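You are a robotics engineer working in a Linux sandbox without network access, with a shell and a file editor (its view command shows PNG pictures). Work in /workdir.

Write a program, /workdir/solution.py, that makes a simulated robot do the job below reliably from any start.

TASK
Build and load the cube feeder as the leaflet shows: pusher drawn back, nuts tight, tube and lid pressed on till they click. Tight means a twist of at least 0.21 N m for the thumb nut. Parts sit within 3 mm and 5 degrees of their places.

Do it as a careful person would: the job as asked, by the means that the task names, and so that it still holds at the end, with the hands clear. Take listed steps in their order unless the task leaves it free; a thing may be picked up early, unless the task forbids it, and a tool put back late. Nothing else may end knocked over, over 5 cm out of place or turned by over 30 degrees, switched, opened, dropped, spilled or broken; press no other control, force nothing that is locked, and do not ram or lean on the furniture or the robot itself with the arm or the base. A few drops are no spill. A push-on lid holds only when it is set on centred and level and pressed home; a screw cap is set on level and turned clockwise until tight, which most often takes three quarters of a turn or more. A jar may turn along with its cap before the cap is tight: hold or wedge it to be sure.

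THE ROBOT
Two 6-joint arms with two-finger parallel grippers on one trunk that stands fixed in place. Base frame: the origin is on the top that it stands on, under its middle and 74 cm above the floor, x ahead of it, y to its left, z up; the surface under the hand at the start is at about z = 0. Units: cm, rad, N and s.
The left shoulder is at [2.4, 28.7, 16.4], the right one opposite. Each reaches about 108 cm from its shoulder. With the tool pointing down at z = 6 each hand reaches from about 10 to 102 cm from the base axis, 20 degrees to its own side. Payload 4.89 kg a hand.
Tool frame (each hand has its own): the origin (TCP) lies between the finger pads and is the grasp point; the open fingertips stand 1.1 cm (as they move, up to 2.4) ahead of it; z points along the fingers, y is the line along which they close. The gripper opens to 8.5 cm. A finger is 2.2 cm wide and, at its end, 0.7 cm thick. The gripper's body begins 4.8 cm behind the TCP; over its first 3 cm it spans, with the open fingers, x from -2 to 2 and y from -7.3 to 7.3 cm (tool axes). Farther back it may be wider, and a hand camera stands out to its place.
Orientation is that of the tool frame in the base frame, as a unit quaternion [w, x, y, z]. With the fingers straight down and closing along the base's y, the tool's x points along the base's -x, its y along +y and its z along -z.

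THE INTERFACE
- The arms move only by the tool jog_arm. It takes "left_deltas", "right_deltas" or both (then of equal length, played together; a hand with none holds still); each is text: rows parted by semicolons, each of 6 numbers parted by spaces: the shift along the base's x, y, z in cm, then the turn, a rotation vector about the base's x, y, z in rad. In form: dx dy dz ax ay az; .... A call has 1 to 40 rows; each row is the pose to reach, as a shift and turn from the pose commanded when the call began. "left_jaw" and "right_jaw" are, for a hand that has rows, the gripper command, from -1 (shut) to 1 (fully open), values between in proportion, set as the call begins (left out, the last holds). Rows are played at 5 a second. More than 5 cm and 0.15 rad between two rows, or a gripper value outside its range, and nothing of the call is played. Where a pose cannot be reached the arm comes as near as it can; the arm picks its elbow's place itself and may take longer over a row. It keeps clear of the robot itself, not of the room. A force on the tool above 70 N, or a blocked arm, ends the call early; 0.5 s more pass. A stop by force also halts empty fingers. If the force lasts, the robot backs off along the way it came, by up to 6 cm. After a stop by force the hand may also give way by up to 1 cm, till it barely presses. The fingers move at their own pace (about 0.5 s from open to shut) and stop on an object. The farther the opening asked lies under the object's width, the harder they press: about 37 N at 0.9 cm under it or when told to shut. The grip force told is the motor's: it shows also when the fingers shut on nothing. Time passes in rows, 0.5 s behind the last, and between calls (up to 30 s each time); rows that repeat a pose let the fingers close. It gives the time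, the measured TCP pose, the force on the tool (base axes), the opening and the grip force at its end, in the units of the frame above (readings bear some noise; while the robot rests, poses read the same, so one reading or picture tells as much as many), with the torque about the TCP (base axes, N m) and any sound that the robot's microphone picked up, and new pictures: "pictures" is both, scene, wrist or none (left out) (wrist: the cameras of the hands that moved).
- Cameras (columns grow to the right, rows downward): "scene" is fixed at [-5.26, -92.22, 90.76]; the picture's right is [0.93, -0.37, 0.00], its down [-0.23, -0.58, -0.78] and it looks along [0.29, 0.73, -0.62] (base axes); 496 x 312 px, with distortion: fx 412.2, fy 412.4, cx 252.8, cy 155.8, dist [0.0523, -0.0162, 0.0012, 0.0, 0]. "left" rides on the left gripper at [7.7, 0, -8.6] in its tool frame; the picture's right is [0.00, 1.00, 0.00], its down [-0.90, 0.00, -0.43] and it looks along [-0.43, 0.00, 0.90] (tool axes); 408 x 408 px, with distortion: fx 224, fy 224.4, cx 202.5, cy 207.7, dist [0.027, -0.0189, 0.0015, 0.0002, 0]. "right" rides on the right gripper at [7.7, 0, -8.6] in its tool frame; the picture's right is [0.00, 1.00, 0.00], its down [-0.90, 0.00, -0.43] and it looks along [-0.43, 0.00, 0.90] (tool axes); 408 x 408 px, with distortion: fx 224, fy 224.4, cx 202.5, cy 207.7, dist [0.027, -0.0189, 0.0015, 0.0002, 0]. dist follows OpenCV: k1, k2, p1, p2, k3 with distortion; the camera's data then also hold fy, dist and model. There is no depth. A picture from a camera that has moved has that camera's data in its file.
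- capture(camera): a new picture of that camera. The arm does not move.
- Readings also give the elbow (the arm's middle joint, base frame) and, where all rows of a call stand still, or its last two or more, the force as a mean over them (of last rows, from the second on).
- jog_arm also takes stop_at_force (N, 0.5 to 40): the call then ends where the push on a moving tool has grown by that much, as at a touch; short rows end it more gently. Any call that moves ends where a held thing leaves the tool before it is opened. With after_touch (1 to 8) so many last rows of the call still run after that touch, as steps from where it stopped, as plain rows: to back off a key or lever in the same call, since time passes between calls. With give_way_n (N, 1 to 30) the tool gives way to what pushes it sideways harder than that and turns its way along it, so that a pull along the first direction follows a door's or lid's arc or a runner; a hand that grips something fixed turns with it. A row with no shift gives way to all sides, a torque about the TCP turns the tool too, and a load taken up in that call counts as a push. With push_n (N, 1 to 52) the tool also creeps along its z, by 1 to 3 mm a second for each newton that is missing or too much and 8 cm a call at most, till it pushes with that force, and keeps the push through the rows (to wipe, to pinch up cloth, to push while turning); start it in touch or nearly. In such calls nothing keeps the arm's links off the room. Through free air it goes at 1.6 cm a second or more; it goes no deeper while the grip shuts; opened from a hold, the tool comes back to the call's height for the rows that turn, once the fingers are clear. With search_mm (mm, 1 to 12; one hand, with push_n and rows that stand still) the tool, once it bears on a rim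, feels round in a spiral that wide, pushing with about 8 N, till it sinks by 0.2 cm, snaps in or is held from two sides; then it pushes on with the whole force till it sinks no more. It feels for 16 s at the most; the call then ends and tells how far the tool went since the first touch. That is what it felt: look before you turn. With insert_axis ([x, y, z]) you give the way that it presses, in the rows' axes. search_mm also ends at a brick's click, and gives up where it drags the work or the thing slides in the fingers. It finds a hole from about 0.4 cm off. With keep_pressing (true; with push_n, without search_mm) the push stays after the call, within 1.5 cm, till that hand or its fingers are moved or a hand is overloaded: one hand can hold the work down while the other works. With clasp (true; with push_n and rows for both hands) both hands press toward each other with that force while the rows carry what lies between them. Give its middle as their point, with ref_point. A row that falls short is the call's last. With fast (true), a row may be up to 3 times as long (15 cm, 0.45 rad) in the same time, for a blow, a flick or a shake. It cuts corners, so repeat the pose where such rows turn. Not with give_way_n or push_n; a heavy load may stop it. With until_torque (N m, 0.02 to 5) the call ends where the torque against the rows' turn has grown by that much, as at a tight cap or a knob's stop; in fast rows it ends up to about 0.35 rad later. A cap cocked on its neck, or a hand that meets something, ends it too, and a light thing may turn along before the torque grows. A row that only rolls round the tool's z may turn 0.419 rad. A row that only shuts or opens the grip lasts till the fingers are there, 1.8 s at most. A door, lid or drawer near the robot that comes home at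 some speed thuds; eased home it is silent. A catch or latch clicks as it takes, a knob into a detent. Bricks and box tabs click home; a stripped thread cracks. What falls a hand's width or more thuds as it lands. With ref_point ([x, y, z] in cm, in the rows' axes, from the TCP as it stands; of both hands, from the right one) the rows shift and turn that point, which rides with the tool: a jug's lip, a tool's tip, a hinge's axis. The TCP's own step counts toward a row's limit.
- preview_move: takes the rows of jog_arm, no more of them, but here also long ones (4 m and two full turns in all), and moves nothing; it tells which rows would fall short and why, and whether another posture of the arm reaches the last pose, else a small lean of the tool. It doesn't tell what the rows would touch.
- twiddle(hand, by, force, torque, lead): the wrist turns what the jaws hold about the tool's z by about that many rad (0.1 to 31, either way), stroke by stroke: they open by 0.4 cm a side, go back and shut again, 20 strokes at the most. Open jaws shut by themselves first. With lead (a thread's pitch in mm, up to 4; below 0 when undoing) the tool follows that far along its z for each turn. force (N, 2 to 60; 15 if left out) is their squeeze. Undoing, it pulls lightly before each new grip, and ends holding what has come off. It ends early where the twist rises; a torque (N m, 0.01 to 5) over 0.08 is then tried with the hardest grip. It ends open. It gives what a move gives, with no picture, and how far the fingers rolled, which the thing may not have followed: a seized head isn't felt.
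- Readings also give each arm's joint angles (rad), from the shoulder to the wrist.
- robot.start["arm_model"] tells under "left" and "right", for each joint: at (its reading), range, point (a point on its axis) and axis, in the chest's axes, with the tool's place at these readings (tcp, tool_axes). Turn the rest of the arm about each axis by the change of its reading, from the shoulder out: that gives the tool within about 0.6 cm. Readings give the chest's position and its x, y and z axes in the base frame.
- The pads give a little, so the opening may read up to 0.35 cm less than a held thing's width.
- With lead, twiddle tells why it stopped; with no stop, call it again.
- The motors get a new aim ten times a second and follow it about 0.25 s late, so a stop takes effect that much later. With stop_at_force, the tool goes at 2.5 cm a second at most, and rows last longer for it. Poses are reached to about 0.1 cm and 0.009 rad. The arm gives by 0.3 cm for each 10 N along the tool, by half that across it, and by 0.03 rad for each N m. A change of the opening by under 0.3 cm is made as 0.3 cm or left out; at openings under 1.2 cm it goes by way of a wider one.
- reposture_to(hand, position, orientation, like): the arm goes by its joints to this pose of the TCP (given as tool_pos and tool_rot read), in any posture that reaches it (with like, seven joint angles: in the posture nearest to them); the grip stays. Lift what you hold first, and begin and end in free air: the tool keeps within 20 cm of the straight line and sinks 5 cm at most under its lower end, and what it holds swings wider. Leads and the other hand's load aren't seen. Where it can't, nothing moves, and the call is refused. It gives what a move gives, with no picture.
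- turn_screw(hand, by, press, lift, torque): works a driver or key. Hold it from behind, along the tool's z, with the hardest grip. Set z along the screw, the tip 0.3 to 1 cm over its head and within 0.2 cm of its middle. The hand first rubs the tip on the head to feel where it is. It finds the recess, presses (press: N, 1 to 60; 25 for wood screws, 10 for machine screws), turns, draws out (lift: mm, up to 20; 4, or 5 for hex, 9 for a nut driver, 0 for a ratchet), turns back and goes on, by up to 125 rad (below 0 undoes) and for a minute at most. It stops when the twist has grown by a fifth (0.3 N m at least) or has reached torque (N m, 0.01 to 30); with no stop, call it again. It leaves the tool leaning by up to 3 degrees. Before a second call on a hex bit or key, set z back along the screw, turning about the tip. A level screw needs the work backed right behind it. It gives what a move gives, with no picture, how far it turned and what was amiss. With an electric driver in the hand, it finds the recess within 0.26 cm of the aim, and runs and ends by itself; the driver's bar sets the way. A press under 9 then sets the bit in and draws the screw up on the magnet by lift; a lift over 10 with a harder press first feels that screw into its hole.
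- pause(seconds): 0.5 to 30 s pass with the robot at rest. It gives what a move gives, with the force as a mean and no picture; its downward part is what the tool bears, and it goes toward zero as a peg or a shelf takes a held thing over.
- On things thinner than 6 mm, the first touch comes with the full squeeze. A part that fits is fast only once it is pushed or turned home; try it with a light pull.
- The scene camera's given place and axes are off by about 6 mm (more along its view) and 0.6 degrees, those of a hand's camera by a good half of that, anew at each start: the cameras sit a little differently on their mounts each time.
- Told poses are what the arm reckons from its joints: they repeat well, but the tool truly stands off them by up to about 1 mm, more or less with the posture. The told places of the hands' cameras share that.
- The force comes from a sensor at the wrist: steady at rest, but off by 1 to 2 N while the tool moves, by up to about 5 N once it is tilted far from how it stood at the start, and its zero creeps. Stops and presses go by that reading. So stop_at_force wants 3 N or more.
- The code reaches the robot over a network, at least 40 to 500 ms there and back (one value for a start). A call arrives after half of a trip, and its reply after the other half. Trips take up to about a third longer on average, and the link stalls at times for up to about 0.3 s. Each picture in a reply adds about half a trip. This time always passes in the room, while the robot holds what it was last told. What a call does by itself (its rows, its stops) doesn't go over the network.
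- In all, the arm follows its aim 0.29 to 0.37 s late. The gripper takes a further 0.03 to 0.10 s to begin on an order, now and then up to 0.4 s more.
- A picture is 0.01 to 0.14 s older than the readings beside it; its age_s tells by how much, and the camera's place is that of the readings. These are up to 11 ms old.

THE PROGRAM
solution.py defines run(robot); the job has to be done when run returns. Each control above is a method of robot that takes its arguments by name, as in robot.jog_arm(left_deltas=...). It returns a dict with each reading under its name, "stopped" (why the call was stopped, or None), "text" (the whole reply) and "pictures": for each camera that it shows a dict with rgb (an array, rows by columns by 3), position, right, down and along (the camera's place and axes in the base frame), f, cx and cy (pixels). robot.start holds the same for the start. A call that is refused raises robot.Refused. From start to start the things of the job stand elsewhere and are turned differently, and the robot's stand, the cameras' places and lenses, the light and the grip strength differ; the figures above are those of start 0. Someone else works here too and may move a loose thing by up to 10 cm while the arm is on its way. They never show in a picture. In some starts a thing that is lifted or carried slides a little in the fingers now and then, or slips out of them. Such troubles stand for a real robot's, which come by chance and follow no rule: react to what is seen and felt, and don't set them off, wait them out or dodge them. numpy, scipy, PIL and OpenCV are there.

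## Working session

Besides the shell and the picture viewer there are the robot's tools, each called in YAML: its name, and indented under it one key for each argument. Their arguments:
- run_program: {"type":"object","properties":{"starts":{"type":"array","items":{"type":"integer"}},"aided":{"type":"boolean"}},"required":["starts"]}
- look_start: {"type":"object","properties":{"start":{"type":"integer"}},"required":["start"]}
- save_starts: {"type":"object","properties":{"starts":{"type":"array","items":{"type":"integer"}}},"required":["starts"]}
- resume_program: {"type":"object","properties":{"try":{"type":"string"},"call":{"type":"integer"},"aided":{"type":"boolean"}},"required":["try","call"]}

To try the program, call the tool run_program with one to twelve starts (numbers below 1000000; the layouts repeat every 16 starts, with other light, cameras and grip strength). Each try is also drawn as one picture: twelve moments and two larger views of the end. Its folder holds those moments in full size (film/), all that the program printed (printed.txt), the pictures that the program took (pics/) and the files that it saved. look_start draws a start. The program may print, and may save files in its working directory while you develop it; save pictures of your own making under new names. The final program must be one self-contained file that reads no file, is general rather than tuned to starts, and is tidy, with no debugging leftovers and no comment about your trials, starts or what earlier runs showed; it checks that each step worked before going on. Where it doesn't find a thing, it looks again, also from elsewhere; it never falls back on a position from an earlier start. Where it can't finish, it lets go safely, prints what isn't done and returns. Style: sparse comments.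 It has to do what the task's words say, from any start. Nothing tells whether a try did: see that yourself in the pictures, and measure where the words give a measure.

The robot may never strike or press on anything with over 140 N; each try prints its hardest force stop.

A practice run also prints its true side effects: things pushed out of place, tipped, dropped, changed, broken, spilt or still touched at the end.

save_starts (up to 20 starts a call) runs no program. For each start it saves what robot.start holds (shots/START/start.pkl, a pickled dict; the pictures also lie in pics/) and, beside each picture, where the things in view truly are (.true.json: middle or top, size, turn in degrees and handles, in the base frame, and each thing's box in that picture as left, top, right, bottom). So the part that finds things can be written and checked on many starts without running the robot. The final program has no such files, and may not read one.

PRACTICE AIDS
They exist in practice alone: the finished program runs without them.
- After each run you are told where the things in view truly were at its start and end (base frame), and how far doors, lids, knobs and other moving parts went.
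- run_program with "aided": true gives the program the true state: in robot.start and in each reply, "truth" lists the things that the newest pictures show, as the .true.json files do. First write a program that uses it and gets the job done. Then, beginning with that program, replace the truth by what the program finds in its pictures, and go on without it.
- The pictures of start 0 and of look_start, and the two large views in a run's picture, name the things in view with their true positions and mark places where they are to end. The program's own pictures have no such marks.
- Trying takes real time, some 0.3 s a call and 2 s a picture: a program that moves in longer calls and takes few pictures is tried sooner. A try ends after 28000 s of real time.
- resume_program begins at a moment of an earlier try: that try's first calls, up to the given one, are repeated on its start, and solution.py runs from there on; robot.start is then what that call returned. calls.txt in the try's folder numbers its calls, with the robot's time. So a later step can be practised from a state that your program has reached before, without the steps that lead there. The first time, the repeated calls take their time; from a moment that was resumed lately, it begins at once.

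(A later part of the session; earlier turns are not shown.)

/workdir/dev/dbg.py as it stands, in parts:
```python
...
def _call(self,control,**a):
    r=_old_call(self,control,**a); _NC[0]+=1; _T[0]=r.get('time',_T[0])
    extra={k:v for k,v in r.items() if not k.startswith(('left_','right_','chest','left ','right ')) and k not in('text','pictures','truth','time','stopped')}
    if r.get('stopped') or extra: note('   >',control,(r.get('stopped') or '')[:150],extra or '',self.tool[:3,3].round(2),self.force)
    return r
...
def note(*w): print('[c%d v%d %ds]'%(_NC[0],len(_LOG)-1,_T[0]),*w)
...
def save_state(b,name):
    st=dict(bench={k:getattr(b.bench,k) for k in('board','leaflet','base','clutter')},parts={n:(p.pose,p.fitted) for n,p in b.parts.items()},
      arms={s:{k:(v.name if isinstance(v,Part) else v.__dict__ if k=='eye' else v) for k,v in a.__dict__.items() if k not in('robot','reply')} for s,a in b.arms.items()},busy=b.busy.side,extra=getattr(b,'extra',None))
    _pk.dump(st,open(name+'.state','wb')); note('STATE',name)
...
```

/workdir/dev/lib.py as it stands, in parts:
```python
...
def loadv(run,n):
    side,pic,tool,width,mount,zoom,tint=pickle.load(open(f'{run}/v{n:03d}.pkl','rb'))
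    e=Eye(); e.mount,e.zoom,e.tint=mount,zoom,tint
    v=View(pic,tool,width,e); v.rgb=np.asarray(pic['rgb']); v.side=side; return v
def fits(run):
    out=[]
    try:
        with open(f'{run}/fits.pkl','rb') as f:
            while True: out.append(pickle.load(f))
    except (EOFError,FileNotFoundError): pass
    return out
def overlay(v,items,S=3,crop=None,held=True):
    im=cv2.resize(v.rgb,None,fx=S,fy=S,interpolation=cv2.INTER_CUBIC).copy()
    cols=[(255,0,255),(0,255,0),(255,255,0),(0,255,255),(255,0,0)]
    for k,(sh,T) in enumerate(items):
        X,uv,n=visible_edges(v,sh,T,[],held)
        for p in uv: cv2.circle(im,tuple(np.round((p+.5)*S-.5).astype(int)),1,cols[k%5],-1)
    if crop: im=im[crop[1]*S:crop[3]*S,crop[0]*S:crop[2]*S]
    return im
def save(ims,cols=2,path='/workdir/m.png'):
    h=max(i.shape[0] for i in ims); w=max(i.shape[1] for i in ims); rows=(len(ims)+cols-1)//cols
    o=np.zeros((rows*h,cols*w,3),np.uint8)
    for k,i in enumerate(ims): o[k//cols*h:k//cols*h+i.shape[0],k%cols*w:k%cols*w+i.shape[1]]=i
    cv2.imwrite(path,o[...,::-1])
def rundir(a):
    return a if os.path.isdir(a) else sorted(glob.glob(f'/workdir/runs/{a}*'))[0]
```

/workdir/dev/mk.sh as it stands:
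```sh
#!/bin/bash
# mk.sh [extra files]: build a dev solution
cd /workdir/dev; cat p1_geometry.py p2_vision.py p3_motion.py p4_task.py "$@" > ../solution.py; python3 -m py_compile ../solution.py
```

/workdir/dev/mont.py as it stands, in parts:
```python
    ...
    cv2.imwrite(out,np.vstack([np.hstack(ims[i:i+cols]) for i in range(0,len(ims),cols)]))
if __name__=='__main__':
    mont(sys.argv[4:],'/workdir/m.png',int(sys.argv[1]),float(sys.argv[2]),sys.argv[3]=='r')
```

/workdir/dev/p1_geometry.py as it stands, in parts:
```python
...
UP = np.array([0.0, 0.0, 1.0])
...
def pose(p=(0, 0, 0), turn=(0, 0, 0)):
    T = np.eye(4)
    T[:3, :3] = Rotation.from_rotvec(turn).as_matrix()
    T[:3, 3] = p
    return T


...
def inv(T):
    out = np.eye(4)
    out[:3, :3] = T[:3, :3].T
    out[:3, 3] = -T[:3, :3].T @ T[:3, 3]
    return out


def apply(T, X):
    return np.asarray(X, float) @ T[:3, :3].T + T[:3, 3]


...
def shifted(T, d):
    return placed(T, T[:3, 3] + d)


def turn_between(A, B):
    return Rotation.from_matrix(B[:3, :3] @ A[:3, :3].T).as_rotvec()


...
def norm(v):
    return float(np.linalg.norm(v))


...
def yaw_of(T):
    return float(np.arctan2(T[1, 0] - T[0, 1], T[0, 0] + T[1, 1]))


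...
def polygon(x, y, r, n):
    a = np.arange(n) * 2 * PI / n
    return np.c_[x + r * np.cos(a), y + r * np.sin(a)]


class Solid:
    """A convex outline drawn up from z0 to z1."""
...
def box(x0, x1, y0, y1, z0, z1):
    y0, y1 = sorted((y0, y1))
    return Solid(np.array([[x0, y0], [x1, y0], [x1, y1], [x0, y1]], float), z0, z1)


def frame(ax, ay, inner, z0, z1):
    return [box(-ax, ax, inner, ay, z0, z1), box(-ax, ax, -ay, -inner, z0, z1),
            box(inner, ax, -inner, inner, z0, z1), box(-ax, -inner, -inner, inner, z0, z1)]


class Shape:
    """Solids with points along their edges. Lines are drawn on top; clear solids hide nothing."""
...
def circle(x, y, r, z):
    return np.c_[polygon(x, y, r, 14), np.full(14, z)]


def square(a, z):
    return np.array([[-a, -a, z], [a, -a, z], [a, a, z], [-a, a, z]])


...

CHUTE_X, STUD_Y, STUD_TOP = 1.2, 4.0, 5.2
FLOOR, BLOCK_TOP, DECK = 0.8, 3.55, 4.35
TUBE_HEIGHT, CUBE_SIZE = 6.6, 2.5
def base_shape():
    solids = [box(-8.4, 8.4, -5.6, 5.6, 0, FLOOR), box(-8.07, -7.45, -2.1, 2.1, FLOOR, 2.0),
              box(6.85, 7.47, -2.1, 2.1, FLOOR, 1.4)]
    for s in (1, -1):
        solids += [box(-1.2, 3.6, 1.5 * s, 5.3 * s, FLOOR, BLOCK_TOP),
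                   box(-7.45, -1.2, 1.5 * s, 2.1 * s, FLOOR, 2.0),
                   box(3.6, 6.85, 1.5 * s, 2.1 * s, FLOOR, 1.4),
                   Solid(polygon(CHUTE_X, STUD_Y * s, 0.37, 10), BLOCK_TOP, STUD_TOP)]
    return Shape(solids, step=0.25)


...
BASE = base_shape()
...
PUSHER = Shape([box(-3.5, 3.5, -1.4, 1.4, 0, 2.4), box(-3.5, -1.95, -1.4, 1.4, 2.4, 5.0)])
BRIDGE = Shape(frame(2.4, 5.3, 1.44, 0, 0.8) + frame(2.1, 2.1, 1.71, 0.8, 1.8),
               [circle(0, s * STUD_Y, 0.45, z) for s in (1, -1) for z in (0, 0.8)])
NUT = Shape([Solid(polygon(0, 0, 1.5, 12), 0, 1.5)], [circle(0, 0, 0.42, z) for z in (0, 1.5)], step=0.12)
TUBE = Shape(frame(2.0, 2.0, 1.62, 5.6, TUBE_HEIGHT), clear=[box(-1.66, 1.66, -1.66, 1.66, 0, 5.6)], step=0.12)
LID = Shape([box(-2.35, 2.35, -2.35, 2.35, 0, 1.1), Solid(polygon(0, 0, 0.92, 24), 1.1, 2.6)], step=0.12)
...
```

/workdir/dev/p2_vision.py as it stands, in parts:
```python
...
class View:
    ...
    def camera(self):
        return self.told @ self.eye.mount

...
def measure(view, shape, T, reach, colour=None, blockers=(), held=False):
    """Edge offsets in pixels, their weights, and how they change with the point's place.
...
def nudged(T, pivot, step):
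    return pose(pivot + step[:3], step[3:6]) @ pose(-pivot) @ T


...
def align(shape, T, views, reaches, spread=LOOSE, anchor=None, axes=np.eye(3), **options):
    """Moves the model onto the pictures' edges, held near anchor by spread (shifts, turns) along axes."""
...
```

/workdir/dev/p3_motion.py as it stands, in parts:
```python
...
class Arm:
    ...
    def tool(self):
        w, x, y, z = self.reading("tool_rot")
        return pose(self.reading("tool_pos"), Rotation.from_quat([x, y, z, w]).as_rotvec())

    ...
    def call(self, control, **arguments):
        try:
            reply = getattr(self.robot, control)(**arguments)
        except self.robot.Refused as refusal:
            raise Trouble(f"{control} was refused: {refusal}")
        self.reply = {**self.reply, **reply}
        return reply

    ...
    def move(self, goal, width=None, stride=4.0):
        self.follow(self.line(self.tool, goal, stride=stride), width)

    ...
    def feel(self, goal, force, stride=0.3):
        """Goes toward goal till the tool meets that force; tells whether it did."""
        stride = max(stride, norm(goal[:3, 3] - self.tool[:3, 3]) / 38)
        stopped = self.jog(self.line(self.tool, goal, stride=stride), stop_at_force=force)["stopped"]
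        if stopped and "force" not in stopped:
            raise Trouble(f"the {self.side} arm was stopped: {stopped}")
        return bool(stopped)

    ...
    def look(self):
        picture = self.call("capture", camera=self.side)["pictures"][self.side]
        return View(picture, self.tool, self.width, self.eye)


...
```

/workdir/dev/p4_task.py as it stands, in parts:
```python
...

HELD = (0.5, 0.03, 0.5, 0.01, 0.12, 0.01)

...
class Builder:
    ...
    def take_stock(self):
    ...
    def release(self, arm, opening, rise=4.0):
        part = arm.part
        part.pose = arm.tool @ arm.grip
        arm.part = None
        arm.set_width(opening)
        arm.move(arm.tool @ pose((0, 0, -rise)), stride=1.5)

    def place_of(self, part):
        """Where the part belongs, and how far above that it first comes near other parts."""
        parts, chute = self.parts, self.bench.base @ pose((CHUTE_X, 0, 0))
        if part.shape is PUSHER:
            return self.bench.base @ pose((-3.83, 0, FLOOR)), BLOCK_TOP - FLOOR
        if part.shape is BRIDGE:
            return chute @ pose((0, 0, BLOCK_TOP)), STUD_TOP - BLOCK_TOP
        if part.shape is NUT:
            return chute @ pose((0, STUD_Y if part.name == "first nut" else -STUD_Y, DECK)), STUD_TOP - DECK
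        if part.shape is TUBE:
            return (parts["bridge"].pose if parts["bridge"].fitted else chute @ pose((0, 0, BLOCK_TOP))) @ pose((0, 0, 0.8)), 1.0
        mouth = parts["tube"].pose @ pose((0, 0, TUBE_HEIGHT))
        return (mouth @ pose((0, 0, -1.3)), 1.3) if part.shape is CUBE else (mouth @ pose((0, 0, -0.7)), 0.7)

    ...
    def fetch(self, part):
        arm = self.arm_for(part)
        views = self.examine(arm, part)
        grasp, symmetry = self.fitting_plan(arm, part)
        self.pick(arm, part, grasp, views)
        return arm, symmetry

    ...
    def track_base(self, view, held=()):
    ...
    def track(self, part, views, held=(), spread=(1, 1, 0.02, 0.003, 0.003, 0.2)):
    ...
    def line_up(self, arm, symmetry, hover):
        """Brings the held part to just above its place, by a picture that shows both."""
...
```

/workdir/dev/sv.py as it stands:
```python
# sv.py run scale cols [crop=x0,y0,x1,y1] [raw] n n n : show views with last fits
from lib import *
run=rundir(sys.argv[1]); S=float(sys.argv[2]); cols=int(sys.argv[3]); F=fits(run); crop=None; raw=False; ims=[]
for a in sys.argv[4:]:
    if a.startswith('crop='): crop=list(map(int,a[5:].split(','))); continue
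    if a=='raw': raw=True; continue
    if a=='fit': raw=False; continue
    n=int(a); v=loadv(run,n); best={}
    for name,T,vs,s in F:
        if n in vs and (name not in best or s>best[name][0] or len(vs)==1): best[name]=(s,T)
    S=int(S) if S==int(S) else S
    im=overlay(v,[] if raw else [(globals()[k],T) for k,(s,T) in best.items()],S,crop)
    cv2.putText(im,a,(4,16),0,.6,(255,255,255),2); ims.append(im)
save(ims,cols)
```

View /workdir/m.png

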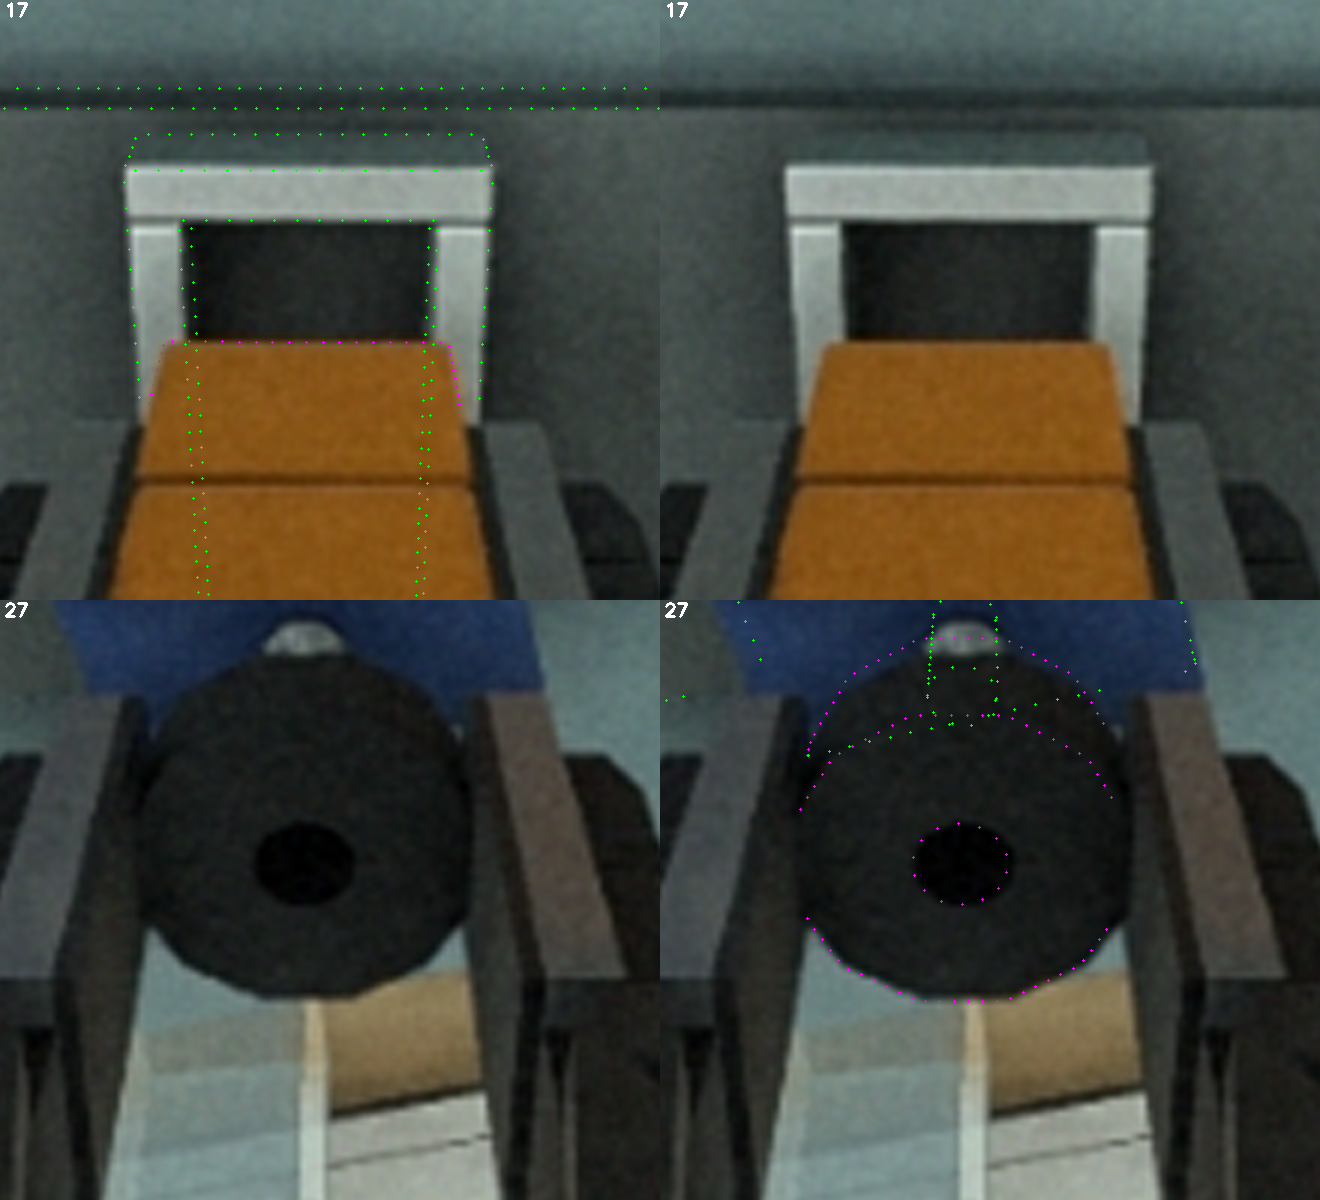

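```bash
cd /workdir/dev && cat > t1.py <<'E'
from lib import *
run=rundir('009'); F=fits(run)
V=[loadv(run,n) for n in (18,22,23,27,28)]
B=[T for n,T,vs,s in F if n=='BASE' and vs==[23]][-1]
br=[T for n,T,vs,s in F if n=='BRIDGE' and vs==[23]][-1]
T=B@pose((-3.85,0,1.65),(0,0.1,0))
T=align(PUSHER,T,V[2:],(5,4,3,2,1.5,1.2),blockers=[(BRIDGE,br)])
rel=inv(B)@T; print(rel[:3,3].round(2),np.degrees(turn_between(np.eye(4),rel)).round(1),apply(rel,[[-3.5,0,0],[3.5,0,0]]).round(2),apply(T,PUSHER.middle))
T2=align(PUSHER,T,V[:1],(3,2,1.5,1.2),held=True)
rel=inv(B)@T2; print(rel[:3,3].round(2),np.degrees(turn_between(np.eye(4),rel)).round(1),apply(rel,[[-3.5,0,0],[3.5,0,0]]).round(2))
save([overlay(V[0],[(PUSHER,T2),(BASE,B)],4,(120,160,290,330)),overlay(V[2],[(PUSHER,T),(BASE,B)],4,(200,130,370,300)),overlay(V[3],[(PUSHER,T),(BASE,B)],4,(200,40,370,210)),overlay(V[2],[],4,(200,130,370,300))])
E
python3 t1.py
```

```text
[-4.1  -0.    1.35] [ 0.1 10.1  0.1] [[-7.55 -0.01  1.97]
 [-0.66  0.01  0.74]] [37.02487039 -1.2983229   5.02355214]
[-4.04  0.05  1.36] [ 0.8  9.4 -0.2] [[-7.5   0.06  1.94]
 [-0.59  0.04  0.79]]
```

View /workdir/m.png

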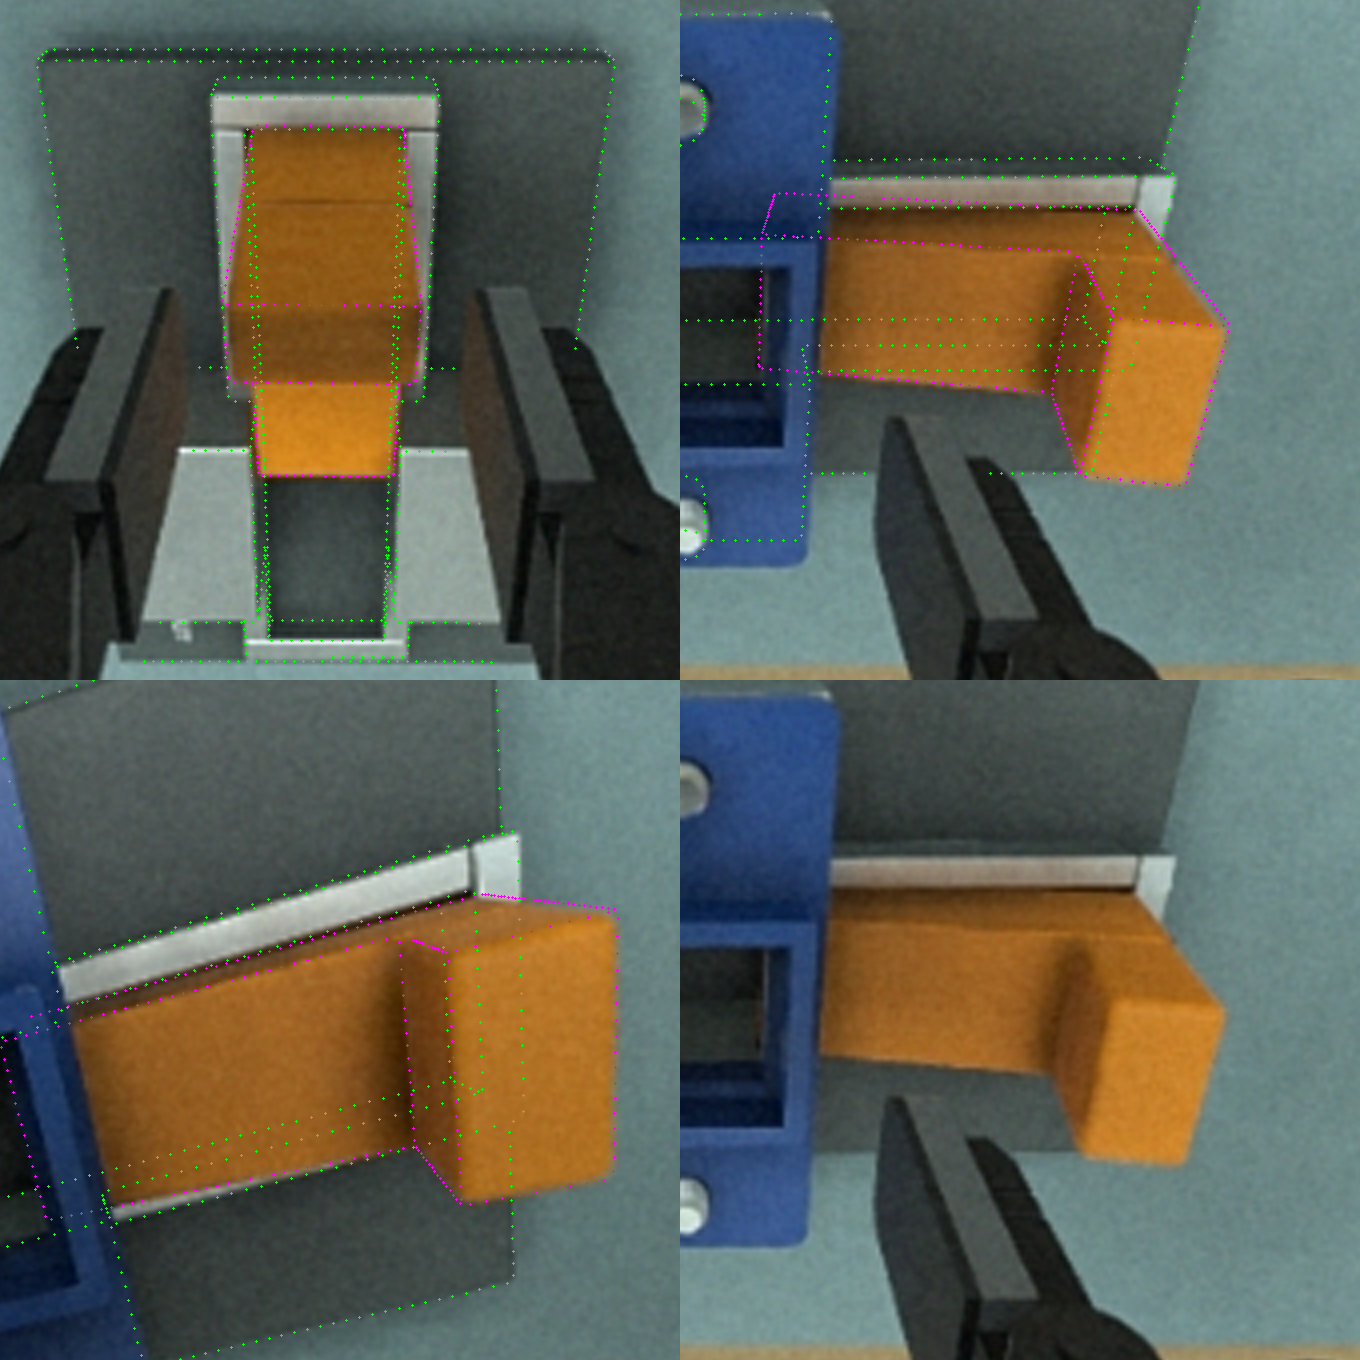

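```bash
cd /workdir/dev && cat > dims.py <<'E'
from lib import *
def bundle(V,objs,iters=(3,2,1.5,1.2,1.2),vs=(0.02,0.0006)):
    """objs: dict name->(builder(par)->Shape, par dict name->(axis,value,sym), T, spread6, view idx list, blockers)"""
    eyes={}
    for v in V.values(): v.eye=eyes.setdefault(v.side,v.eye); v.told0=v.told.copy(); v.d=np.zeros(6)
    for reach in iters:
        idx={}; n=0
        def slot(k,m):
            nonlocal n
            if k not in idx: idx[k]=(n,m); n+=m
            return slice(idx[k][0],idx[k][0]+m)
        for s in eyes: slot(('eye',s),7)
        for k in V: slot(('view',k),6)
        for name,o in objs.items():
            slot(('pose',name),6)
            for p in o['par']: slot(('par',o['kind'],p),1)
        H=np.zeros((n,n)); g=np.zeros(n); res=[]
        for name,o in objs.items():
            sh=o['make']({k:v[1] for k,v in o['par'].items()}); o['shape']=sh
        for name,o in objs.items():
            sh,T=o['shape'],o['T']; piv=T[:3,3]
            for k in o['views']:
                v=V[k]
                bl=[(q['shape'],q['T']) for m,q in objs.items() if m!=name and k in q['views']]+o.get('block',{}).get(k,[])
                X,off,w,sl,rad=measure(v,sh,T,reach,blockers=bl)
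                if not len(X): continue
                J=np.zeros((len(X),n)); own=sl@v.camera[:3,:3]; Y=apply(inv(v.camera),X)
                J[:,slot(('pose',name),6)]=np.c_[sl,np.cross(X-piv,sl)]
                J[:,slot(('eye',v.side),7)]=np.c_[-own,-np.cross(Y,own),rad]
                J[:,slot(('view',k),6)]=np.c_[-own,-np.cross(Y,own)]
                L=apply(inv(T),X); ls=sl@T[:3,:3]
                for p,spec in o['par'].items():
                    ax,val,mode=spec[:3]; col=np.zeros(len(X)); cond=spec[3](L) if len(spec)>3 else True
                    if mode=='r':
                        c=np.c_[np.full(len(L),ax[0]),np.where(L[:,1]>0,ax[1],-ax[1])]; d=L[:,:2]-c; r=np.linalg.norm(d,axis=1)
                        col=((r<val*1.001)&(r>val*.95)&cond)*(d*ls[:,:2]).sum(1)/np.maximum(r,1e-6)
                    else:
                        for a in np.atleast_1d(ax):
                            col=col+((np.abs((np.abs(L[:,a]) if mode=='s' else L[:,a])-val)<1e-4)&cond)*ls[:,a]*(np.sign(L[:,a]) if mode=='s' else 1)
                    J[:,slot(('par',o['kind'],p),1)]=col[:,None]
                w=.1*w/(1+(off/(.4*reach))**2); H+=J.T@(J*w[:,None]); g+=J.T@(w*off); res.append((name,k,off,w))
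        def prior(s,sig,pull=0):
            i=np.arange(n)[s]; H[i,i]+=1/np.square(sig); g[i]+=pull/np.square(sig)
        for s,e in eyes.items(): prior(slot(('eye',s),7),np.array([.5,.5,.7,.01,.01,.01,.01]),np.r_[-e.mount[:3,3],turn_between(e.mount,np.eye(4)),1-e.zoom])
        for k,v in V.items(): prior(slot(('view',k),6),np.repeat(vs,3),-v.d)
        for name,o in objs.items(): prior(slot(('pose',name),6),np.array(o['spread']))
        for k in idx:
            if k[0]=='par': prior(slot(k,1),np.array([.3]))
        C=np.linalg.inv(H); x=C@g; sd=np.sqrt(np.diag(C))
        for s,e in eyes.items(): d=x[slot(('eye',s),7)]; e.mount=e.mount@pose(d[:3],d[3:6]); e.zoom+=d[6]
        for k,v in V.items(): v.d+=x[slot(('view',k),6)]; v.told=v.told0@pose(v.d[:3],v.d[3:])
        done=set()
        for name,o in objs.items():
            o['T']=nudged(o['T'],o['T'][:3,3],x[slot(('pose',name),6)])
            if o['kind'] not in done:
                for p in o['par']: o['par'][p][1]+=x[slot(('par',o['kind'],p),1)][0]
            done.add(o['kind'])
    for s,e in eyes.items(): print(s,e.mount[:3,3].round(3),np.degrees(turn_between(np.eye(4),e.mount)).round(2),round(e.zoom,4),'+-',sd[slot(('eye',s),7)].round(3))
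    done=set()
    for name,o in objs.items():
        print(name,o['T'][:3,3].round(3),np.degrees(turn_between(np.eye(4),o['T'])).round(2),'rms',round(np.sqrt(sum((w*f*f).sum() for m,k,f,w in res if m==name)/sum(w.sum() for m,k,f,w in res if m==name)),2))
        if o['kind'] not in done: print('    ',' '.join('%s=%.3f(%.0f)'%(p,v[1],1000*sd[slot(('par',o['kind'],p),1)][0]) for p,v in o['par'].items()))
        done.add(o['kind'])
    print('view dev',np.std([v.d for v in V.values()],axis=0).round(4))
def mk_base(p):
    s=[box(-p['L'],p['L'],-p['W'],p['W'],p['z0'],p['fl']),box(p['r0'],p['r1'],-p['yw'],p['yw'],p['fl'],p['hr']),box(p['f0'],p['f1'],-p['yw'],p['yw'],p['fl'],p['hf'])]
    for g in (1,-1): s+=[box(p['b0'],p['b1'],p['yi']*g,p['yb']*g,p['fl'],p['hb']),box(p['r1'],p['b0'],p['yi']*g,p['yw']*g,p['fl'],p['hr']),box(p['b1'],p['f0'],p['yi']*g,p['yw']*g,p['fl'],p['hf']),Solid(polygon(1.2,4*g,p['sr'],16),p['hb'],p['hs'])]
    return Shape(s,step=.25)
P_BASE=dict(L=[0,8.4,'s'],W=[1,5.6,'s'],z0=[2,0.,''],fl=[2,1.,''],r0=[0,-8.07,''],r1=[0,-7.45,''],f0=[0,6.85,''],f1=[0,7.47,''],yw=[1,2.1,'s'],hr=[2,2.2,''],hf=[2,1.6,''],b0=[0,-1.2,''],b1=[0,3.6,''],yi=[1,1.5,'s'],yb=[1,5.3,'s'],hb=[2,3.7,''],sr=[(1.2,4),.37,'r'],hs=[2,5.2,''])
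mk_push=lambda p:Shape([box(-p['L'],p['L'],-p['W'],p['W'],p['z0'],p['h']),box(-p['L'],p['x'],-p['W'],p['W'],p['h'],p['H'])])
P_PUSH=dict(L=[0,3.5,'s'],W=[1,1.4,'s'],z0=[2,0.,''],h=[2,2.4,''],x=[0,-1.95,''],H=[2,5.,''])
mk_br=lambda p:Shape(frame(p['a'],p['b'],p['w'],p['z0'],p['t'])+frame(p['o'],p['o'],p['i'],p['t'],p['H']),[circle(0,s*4,p['r'],z) for s in(1,-1) for z in(p['z0'],p['t'])])
P_BR=dict(a=[0,2.4,'s'],b=[1,5.3,'s'],w=[(0,1),1.44,'s'],z0=[2,0.,''],t=[2,.8,''],o=[(0,1),2.1,'s'],i=[(0,1),1.71,'s'],H=[2,1.8,''],r=[(0,4),.45,'r'])
mk_nut=lambda p:Shape([Solid(polygon(0,0,p['R'],12),p['z0'],p['H'])],[circle(0,0,p['r'],z) for z in(p['z0'],p['H'])],step=.12)
P_NUT=dict(R=[(0,0),1.5,'r'],r=[(0,0),.42,'r'],z0=[2,0.,''],H=[2,1.5,''])
mk_cube=lambda p:Shape([box(-p['a'],p['a'],-p['a'],p['a'],p['z0'],p['H'])],[circle(0,0,p['r'],p['H'])],step=.12)
P_CUBE=dict(a=[(0,1),1.25,'s'],z0=[2,0.,''],H=[2,2.5,''],r=[(0,0),.38,'r'])
mk_lid=lambda p:Shape([box(-p['a'],p['a'],-p['a'],p['a'],p['z0'],p['t']),Solid(polygon(0,0,p['r'],24),p['t'],p['H'])],step=.12)
P_LID=dict(a=[(0,1),2.35,'s'],z0=[2,0.,''],t=[2,1.1,''],r=[(0,0),.92,'r'],H=[2,2.6,''])
mk_tube=lambda p:Shape(frame(p['o'],p['o'],p['i'],p['c'],p['H']),step=.12)
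P_TUBE=dict(o=[(0,1),2.,'s'],i=[(0,1),1.62,'s'],c=[2,5.6,''],H=[2,6.6,''])
FL=(1,1,1e-4,1e-4,1e-4,1)
def obj(kind,T,views,spread=FL,**k):
    mk,par=dict(base=(mk_base,P_BASE),push=(mk_push,P_PUSH),br=(mk_br,P_BR),nut=(mk_nut,P_NUT),cube=(mk_cube,P_CUBE),lid=(mk_lid,P_LID),tube=(mk_tube,P_TUBE))[kind]
    return dict(kind=kind,make=mk,par=par,T=T,views=list(views),spread=spread,**k)
at=lambda x,y,a,z=1.2:pose((x,y,z),(0,0,np.radians(a)))
if __name__=='__main__':
    run=rundir('009'); ids=list(range(4,17))+[19,20,21,24,25,26]; V={n:loadv(run,n) for n in ids}
    for n in ids:
        V[n].eye=loadv(run,14).eye if n>8 else V[n].eye
        if n<=8: V[n].eye.mount=pose((-.036,-.353,.428),np.radians([-.3,.21,.03]))
        V[n].eye.mount=V[n].eye.mount@pose((0,.07,-.15))
    O=dict(base=obj('base',at(37.03,-5,-90),range(4,17)),push=obj('push',at(41.12,8.36,-8.2),range(4,17)),br=obj('br',at(27.9,17.18,70.6),range(4,22) and [9,10,11,12,13,14,15,16,19,20,21]),
      nut=obj('nut',at(26.02,7.95,13.2),ids),g=obj('cube',at(27.3,-17.9,-5),range(4,14)),y=obj('cube',at(38,-22.4,-81),range(4,14)),tube=obj('tube',at(49.6,-10.1,173),range(4,14)))
    bundle(V,O)
E
python3 dims.py
```

```text
right [-0.076 -0.229  0.304] [-0.15  0.45 -0.17] 0.999 +- [0.032 0.045 0.099 0.002 0.001 0.001 0.004]
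left [0.17  0.198 0.833] [-0.12 -0.31 -0.04] 1.0025 +- [0.025 0.039 0.081 0.001 0.001 0.001 0.003]
base [37.045 -4.991  1.2  ] [ -0.   0. -90.] rms 0.33
     L=8.376(15) W=5.592(12) z0=0.276(96) fl=1.015(74) r0=-8.071(22) r1=-7.421(25) f0=6.853(31) f1=7.513(35) yw=2.076(9) hr=2.181(74) hf=1.582(82) b0=-1.168(18) b1=3.598(20) yi=1.496(7) yb=5.275(14) hb=3.686(74) sr=0.325(12) hs=5.269(81)
push [41.16   8.319  1.2  ] [ 0.   -0.   -8.23] rms 0.3
     L=3.480(14) W=1.390(10) z0=0.043(79) h=2.354(75) x=-1.935(21) H=4.922(76)
br [27.937 17.15   1.2  ] [ 0.    0.   70.57] rms 0.23
     a=2.399(11) b=5.300(14) w=1.433(16) z0=0.027(82) t=0.811(75) o=2.104(9) i=1.715(10) H=1.823(75) r=0.459(20)
nut [26.045  7.931  1.2  ] [-0.   -0.   13.51] rms 0.3
     R=1.500(9) r=0.424(25) z0=-0.004(85) H=1.513(75)
g [ 27.358 -17.905   1.2  ] [-0.   -0.   -4.21] rms 0.38
     a=1.217(11) z0=0.098(85) H=2.482(81) r=0.342(46)
y [ 38.031 -22.386   1.2  ] [ -0.     0.   -81.24] rms 0.27
tube [ 49.642 -10.097   1.2  ] [  0.     0.   172.54] rms 0.25
     o=2.007(18) i=1.646(23) c=5.659(79) H=6.647(81)
view dev [0.0188 0.0182 0.0049 0.0003 0.0003 0.0001]
```

```bash
cd /workdir/dev && python3 - <<'E'
s=open('p1_geometry.py').read()
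s=s.replace('''CHUTE_X, STUD_Y, STUD_TOP = 1.2, 4.0, 5.2
FLOOR, BLOCK_TOP, DECK = 0.8, 3.55, 4.35''','''CHUTE_X, STUD_Y, STUD_TOP = 1.2, 4.0, 5.25
FLOOR, BLOCK_TOP, DECK = 1.0, 3.7, 4.5''')
s=s.replace('''    solids = [box(-8.4, 8.4, -5.6, 5.6, 0, FLOOR), box(-8.07, -7.45, -2.1, 2.1, FLOOR, 2.0),
              box(6.85, 7.47, -2.1, 2.1, FLOOR, 1.4)]''','''    solids = [box(-8.4, 8.4, -5.6, 5.6, 0.2, FLOOR), box(-8.06, -7.42, -2.1, 2.1, FLOOR, 2.2),
              box(6.86, 7.5, -2.1, 2.1, FLOOR, 1.6)]''')
s=s.replace('''box(-7.45, -1.2, 1.5 * s, 2.1 * s, FLOOR, 2.0),
                   box(3.6, 6.85, 1.5 * s, 2.1 * s, FLOOR, 1.4),
                   Solid(polygon(CHUTE_X, STUD_Y * s, 0.37, 10)''','''box(-7.42, -1.2, 1.5 * s, 2.1 * s, FLOOR, 2.2),
                   box(3.6, 6.86, 1.5 * s, 2.1 * s, FLOOR, 1.6),
                   Solid(polygon(CHUTE_X, STUD_Y * s, 0.33, 10)''')
s=s.replace("frame(2.0, 2.0, 1.62, 5.6, TUBE_HEIGHT)","frame(2.0, 2.0, 1.65, 5.6, TUBE_HEIGHT)")
open('p1_geometry.py','w').write(s)
s=open('p4_task.py').read()
s=s.replace("HELD = (0.5, 0.03, 0.5, 0.01, 0.12, 0.01)","HELD = (0.005, 0.005, 0.5, 0.003, 0.01, 0.003)").replace("pose((-3.83, 0, FLOOR))","pose((-3.3, 0, FLOOR))")
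open('p4_task.py','w').write(s)
s=open('dbg.py').read()
s=s.replace("k not in('text','pictures','truth','time','stopped')}","k not in('text','pictures','truth','time','stopped','taken') and not k.startswith('stopped in')}").replace("or '')[:150]","or '')[:70]")
open('dbg.py','w').write(s)
E
cat > x1.py <<'E'
def run(robot):
    b=Builder(robot); b.take_stock(); save_state(b,'stock')
    for name in ('pusher','bridge','first nut'):
        part=b.parts[name]
        arm,S=b.fetch(part)
        goal,entry=b.line_up(arm,S,1.2)
        b.extra=(goal,entry); save_state(b,name.replace(' ','_'))
        hit=arm.feel(shifted(goal,-.3*UP),5,.2)
        note('down',hit,(arm.tool[:3,3]-goal[:3,3]).round(2),arm.force)
        if name=='first nut':
            arm.look(); save_state(b,'nut_down')
            for k in range(3):
                r=arm.call('twiddle',hand=arm.side,by=6.28,force=15,torque=0.3,lead=1.0); print(r['text']); note((arm.tool[:3,3]-goal[:3,3]).round(2),np.degrees(yaw_of(inv(goal)@arm.tool))); arm.look()
            break
        if name=='pusher': arm.move(shifted(arm.tool,.07*UP-.57*b.bench.base[:3,0]),stride=.3); note(arm.force)
        b.release(arm,arm.width+1.0); part.fitted=True
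        v=arm.look(); b.track_base(v); b.track(part,[v])
E
./mk.sh dbg.py x1.py
```

```text
(no output)
```

run_program:
  starts: [10]

```text
start 10: the program ran to its end; ended at 258 s after 95 calls; force stops 0; side effects: none; picture: runs/010_start10/film.png
truly, at the start (base frame, cm): feeder base middle [37.0, -5.0, 3.8], turned -90.0 degrees; pusher middle [41.1, 8.3, 3.7], turned -8.0 degrees; bridge plate middle [27.9, 17.1, 2.1], turned -109.0 degrees; test cube middle [23.6, -35.1, 1.3], turned -125.0 degrees; test cube middle [38.0, -22.4, 2.5], turned -81.0 degrees; test cube middle [27.3, -17.9, 2.5], turned -5.0 degrees; thumb nut middle [26.0, 7.9, 2.0], turned -17.0 degrees; thumb nut middle [41.6, 24.0, 1.2], turned 27.0 degrees; cube tube middle [49.6, -10.1, 4.5], turned 173.0 degrees; tube lid middle [28.8, -28.4, 2.5], turned -93.0 degrees; feeder leaflet middle [63.0, -5.0, 13.3], turned -90.0 degrees; blue plug middle [50.8, 32.7, 0.7], turned -176.0 degrees; blue plug middle [54.2, 32.7, 0.7], turned -15.0 degrees; green plug middle [47.2, 32.7, 0.7], turned -5.0 degrees; green plug middle [43.8, 32.7, 0.7], turned -64.0 degrees; white plug middle [40.2, 32.7, 0.7], turned -5.0 degrees
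truly, at the end (base frame, cm): feeder base middle [37.0, -4.9, 3.8], turned -90.0 degrees; pusher middle [37.1, -1.1, 4.7], turned -90.0 degrees; bridge plate middle [37.0, -6.2, 5.8], turned -90.0 degrees; test cube middle [23.6, -35.1, 1.3], turned -125.0 degrees; test cube middle [38.0, -22.4, 2.5], turned -81.0 degrees; test cube middle [27.3, -17.9, 2.5], turned -5.0 degrees; thumb nut middle [41.0, -6.1, 6.7], turned -48.0 degrees; cube tube middle [49.6, -10.1, 4.5], turned 173.0 degrees; tube lid middle [28.8, -28.4, 2.5], turned -93.0 degrees; feeder kit board middle [37.0, -5.0, 0.6], turned -90.0 degrees; feeder leaflet middle [63.0, -5.0, 13.3], turned -90.0 degrees; green t-shirt middle [34.0, -59.3, 2.5], its own corners (two of the hem, then the upper outer ends) [[37.8, -60.8, 0.2], [33.7, -55.9, 3.9], [31.8, -48.6, 1.8], [39.2, -69.8, 0.1]], the middle of its top edge [22.1, -54.0, 0.5], 23% lying open
ft_elbow: [17.61, 31.0, 55.81]
right_tool_pos: [39.94, -44.03, 30.01]
right_tool_rot: [0.002, -0.002, 1.0, -0.001]
right_force: [0.2, 0.2, 0.1]
right_mean force: [0.28, 0.22, -0.02]
right_ft_torque: [-0.01, 0.04, -0.02]
right_grip_width: 8.51
right_finger_force: 0.0
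right_joint angles: [-0.464, -0.438, 0.0, 2.028, 1.593, 1.571, -0.468]
right_elbow: [-9.79, -33.32, 54.88]
chest position: [0.01, 0.01, 16.4]
chest axes: [[1.0, 0.0, 0.0], [0.0, 1.0, 0.0], [0.0, 0.0, 1.0]]
fingers rolled: 6.283
strokes: 3
[c90 v28 171s] [-0.04 -0.01  0.69] 179.3354218763708
[c92 v29 210s]    > twiddle  {'fingers rolled': 6.283, 'strokes': 5} [41.09 -6.2   9.03] [0.8 0.6 0. ]
time: 210.2
left_tool_pos: [41.09, -6.2, 9.03]
left_tool_rot: [-0.008, 0.983, -0.185, 0.0]
left_force: [0.8, 0.6, 0.0]
left_mean force: [1.19, 0.38, 0.05]
left_ft_torque: [-0.09, 0.12, -0.01]
left_grip_width: 4.4
left_finger_force: 0.1
left_joint angles: [0.721, 0.391, 0.0, 1.789, 2.173, 1.585, -2.793]
left_elbow: [17.68, 30.82, 55.71]
right_tool_pos: [39.94, -44.04, 30.01]
right_tool_rot: [0.002, -0.002, 1.0, -0.001]
right_force: [0.1, 0.3, -0.2]
right_mean force: [0.14, 0.23, -0.08]
right_ft_torque: [-0.02, 0.04, -0.01]
right_grip_width: 8.51
right_finger_force: 0.1
right_joint angles: [-0.464, -0.438, 0.0, 2.028, 1.593, 1.571, -0.468]
right_elbow: [-9.79, -33.32, 54.88]
chest position: [0.01, 0.01, 16.4]
chest axes: [[1.0, 0.0, 0.0], [0.0, 1.0, 0.0], [0.0, 0.0, 1.0]]
fingers rolled: 6.283
strokes: 5
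[c92 v29 210s] [ 0.02 -0.05  0.62] -173.48440423127022
[c94 v30 257s]    > twiddle  {'fingers rolled': 6.283, 'strokes': 6} [41.08 -6.17  9.06] [ 0.7 -0.3 -0.3]
time: 257.5
left_tool_pos: [41.08, -6.17, 9.06]
left_tool_rot: [0.0, 0.282, 0.959, 0.005]
left_force: [0.7, -0.3, -0.3]
left_mean force: [0.67, -0.2, -0.08]
left_ft_torque: [0.04, 0.11, 0.01]
left_grip_width: 4.4
left_finger_force: 0.1
left_joint angles: [0.719, 0.387, 0.0, 1.792, 2.175, 1.581, 0.147]
left_elbow: [17.7, 30.91, 55.72]
right_tool_pos: [39.94, -44.03, 30.01]
right_tool_rot: [0.002, -0.002, 1.0, -0.001]
right_force: [0.1, 0.5, 0.2]
right_mean force: [0.18, 0.23, 0.09]
right_ft_torque: [-0.05, 0.03, -0.02]
right_grip_width: 8.51
right_finger_force: 0.1
right_joint angles: [-0.464, -0.438, 0.0, 2.028, 1.593, 1.571, -0.468]
right_elbow: [-9.79, -33.32, 54.88]
chest position: [0.01, 0.01, 16.4]
chest axes: [[1.0, 0.0, 0.0], [0.0, 1.0, 0.0], [0.0, 0.0, 1.0]]
fingers rolled: 6.283
strokes: 6
[c94 v30 257s] [ 0.01 -0.02  0.65] 17.97159050856076
```

```bash
cd /workdir/runs/010_start10 && grep -v "^left_\|^right_\|^chest" printed.txt | cut -c1-220 | head -70; cd ../../dev;  python3 sv.py 010 4 3 raw crop=140,190,270,320 27 28 29 30 31
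```

```text
[c10 v3 15s] base seen [0.86, 0.87, 0.69, 0.56]
[c21 v8 33s] calibrated right [0.87 0.81 0.82 0.76 0.8 ] [-0.068 -0.213  0.262] [-0.21  0.32 -0.03] 1.0004 [37.09 -5.09  1.2 ] [-2.000e-02  1.600e-01 -9.015e+01]
[c33 v13 58s] calibrated left [0.81 0.8  0.75 0.74 0.76] [0.135 0.152 0.816] [-0.24 -0.08 -0.19] 1.0003 [37.02 -4.92  1.2 ] [ 2.000e-02  1.900e-01 -8.979e+01]
[c33 v13 58s] sighted pusher [(0.83, array([41.2,  8.4,  3.7]), 0)]
[c33 v13 58s] sighted bridge [(0.87, array([27.9, 17.2,  2.1]), 0), (0.83, array([27.9, 17.2,  2.1]), 2)]
[c33 v13 58s] sighted tube [(0.77, array([ 49.7, -10. ,   4.4]), 1), (0.72, array([ 49.8, -10.2,   4.1]), 2), (0.72, array([ 49.8, -10.2,   4.2]), 1)]
[c33 v13 58s] sighted lid [(0.85, array([ 28.9, -28.6,   2.5]), 6), (0.64, array([ 29. , -27.9,   1.6]), 177), (0.57, array([ 56.6, -20.8,   1.8]), 109)]
[c33 v13 58s] sighted first nut [(0.82, array([26.,  8.,  2.]), 2), (0.67, array([41.6, 24.1,  1.4]), 47), (0.58, array([ 55.1, -21.4,   2.5]), 58)]
[c33 v13 58s] sighted second nut [(0.67, array([41.6, 24.1,  1.4]), 47), (0.58, array([ 55.1, -21.4,   2.5]), 58), (0.56, array([ 13.2, -40.5,   1.6]), 51)]
[c33 v13 58s] sighted red cube [(0.83, array([ 23.7, -35.2,   1.3]), 2)]
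[c33 v13 58s] sighted yellow cube [(0.78, array([ 38.2, -22.7,   2.3]), 11)]
[c33 v13 58s] sighted green cube [(0.82, array([ 27.3, -17.9,   2.4]), 1)]
[c33 v13 58s] STATE stock
[c37 v15 79s] examined pusher 0.82 [41.13  8.36  3.65] [-7.9  0.2]
[c39 v16 81s] above pusher 0.9 [ 0.13 -0.01 -0.08] 0.93
[c42 v16 87s] gripped pusher 2.84 35.9 [ 0.2 -0.1  0.3]
[c45 v17 92s] in hand pusher 0.75 [-0.001  0.003  0.03 ] [-0.04 -0.24 -0.05]
[c45 v17 92s] base 0.8 [ 0.041 -0.043 -0.001] -0.05
[c46 v17 93s] STATE pusher
[c47 v17 97s]    > jog_arm stopped in row 16 (left hand): the force on the tool changed by as muc  [37.06  0.71  6.09] [0.1 0.3 0.5]
[c47 v17 97s] down True [-0.   -0.01 -0.09] [0.1 0.3 0.5]
[c48 v17 98s] [ 0.5 -0.8 -0.7]
[c51 v18 101s] base 0.79 [-0.018 -0.007 -0.   ] 0.03
[c51 v18 101s] tracked pusher 0.78 [ 0.018  0.091 -0.006] [-3.9   0.03  1.  ] [ 0.1 -0.4 -0.1]
[c55 v20 107s] examined bridge 0.87 [27.9  17.17  2.19] [70.8  0.3]
[c57 v21 110s] above bridge 0.79 [ 0.02  0.01 -0.03] 0.91
[c61 v21 116s] gripped bridge 4.2 34.6 [ 1.  -0.4  0.2]
[c64 v22 121s] in hand bridge 0.52 [-0.001  0.008 -0.02 ] [-0.01 -0.03  0.05]
[c64 v22 121s] base 0.77 [-0.042  0.052 -0.   ] 0.03
[c66 v22 123s] STATE bridge
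[c67 v22 125s]    > jog_arm stopped in row 7 (left hand): the force on the tool changed by as much  [36.95 -6.14  8.99] [-0.4 -0.5  0.6]
[c67 v22 125s] down True [-0.02  0.    0.94] [-0.4 -0.5  0.6]
[c70 v23 128s] base 0.78 [0.    0.018 0.   ] -0.04
[c70 v23 128s] tracked bridge 0.32 [ 0.004 -0.004 -0.003] [ 1.22 -0.01  4.63] [-6.000e-01  1.000e-01  1.785e+02]
[c74 v25 133s] examined first nut 0.81 [26.02  7.97  2.04] [42.9  2.2]
[c76 v26 135s] above first nut 0.7 [ 0.07  0.03 -0.07] 0.91
[c79 v26 141s] gripped first nut 2.88 36.3 [0.5 0.1 0. ]
[c82 v27 145s] in hand first nut 0.4 [ 0.     0.002 -0.045] [ 0.02 -0.04  0.  ]
[c82 v27 145s] base 0.77 [ 0.025 -0.037 -0.   ] 0.02
[c87 v27 150s] STATE first_nut
[c88 v27 151s]    > jog_arm stopped in row 3 (left hand): the force on the tool changed by as much  [41.06 -6.18  9.23] [-1.4 -2.9 -1.2]
[c88 v27 151s] down True [-0.01 -0.03  0.82] [-1.4 -2.9 -1.2]
[c89 v28 151s] STATE nut_down
[c90 v28 171s]    > twiddle  {'fingers rolled': 6.283, 'strokes': 3} [41.03 -6.16  9.1 ] [ 0.1  0.3 -0.2]
time: 171.1
fingers rolled: 6.283
strokes: 3
[c90 v28 171s] [-0.04 -0.01  0.69] 179.3354218763708
[c92 v29 210s]    > twiddle  {'fingers rolled': 6.283, 'strokes': 5} [41.09 -6.2   9.03] [0.8 0.6 0. ]
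time: 210.2
fingers rolled: 6.283
strokes: 5
[c92 v29 210s] [ 0.02 -0.05  0.62] -173.48440423127022
[c94 v30 257s]    > twiddle  {'fingers rolled': 6.283, 'strokes': 6} [41.08 -6.17  9.06] [ 0.7 -0.3 -0.3]
time: 257.5
fingers rolled: 6.283
strokes: 6
[c94 v30 257s] [ 0.01 -0.02  0.65] 17.97159050856076
```

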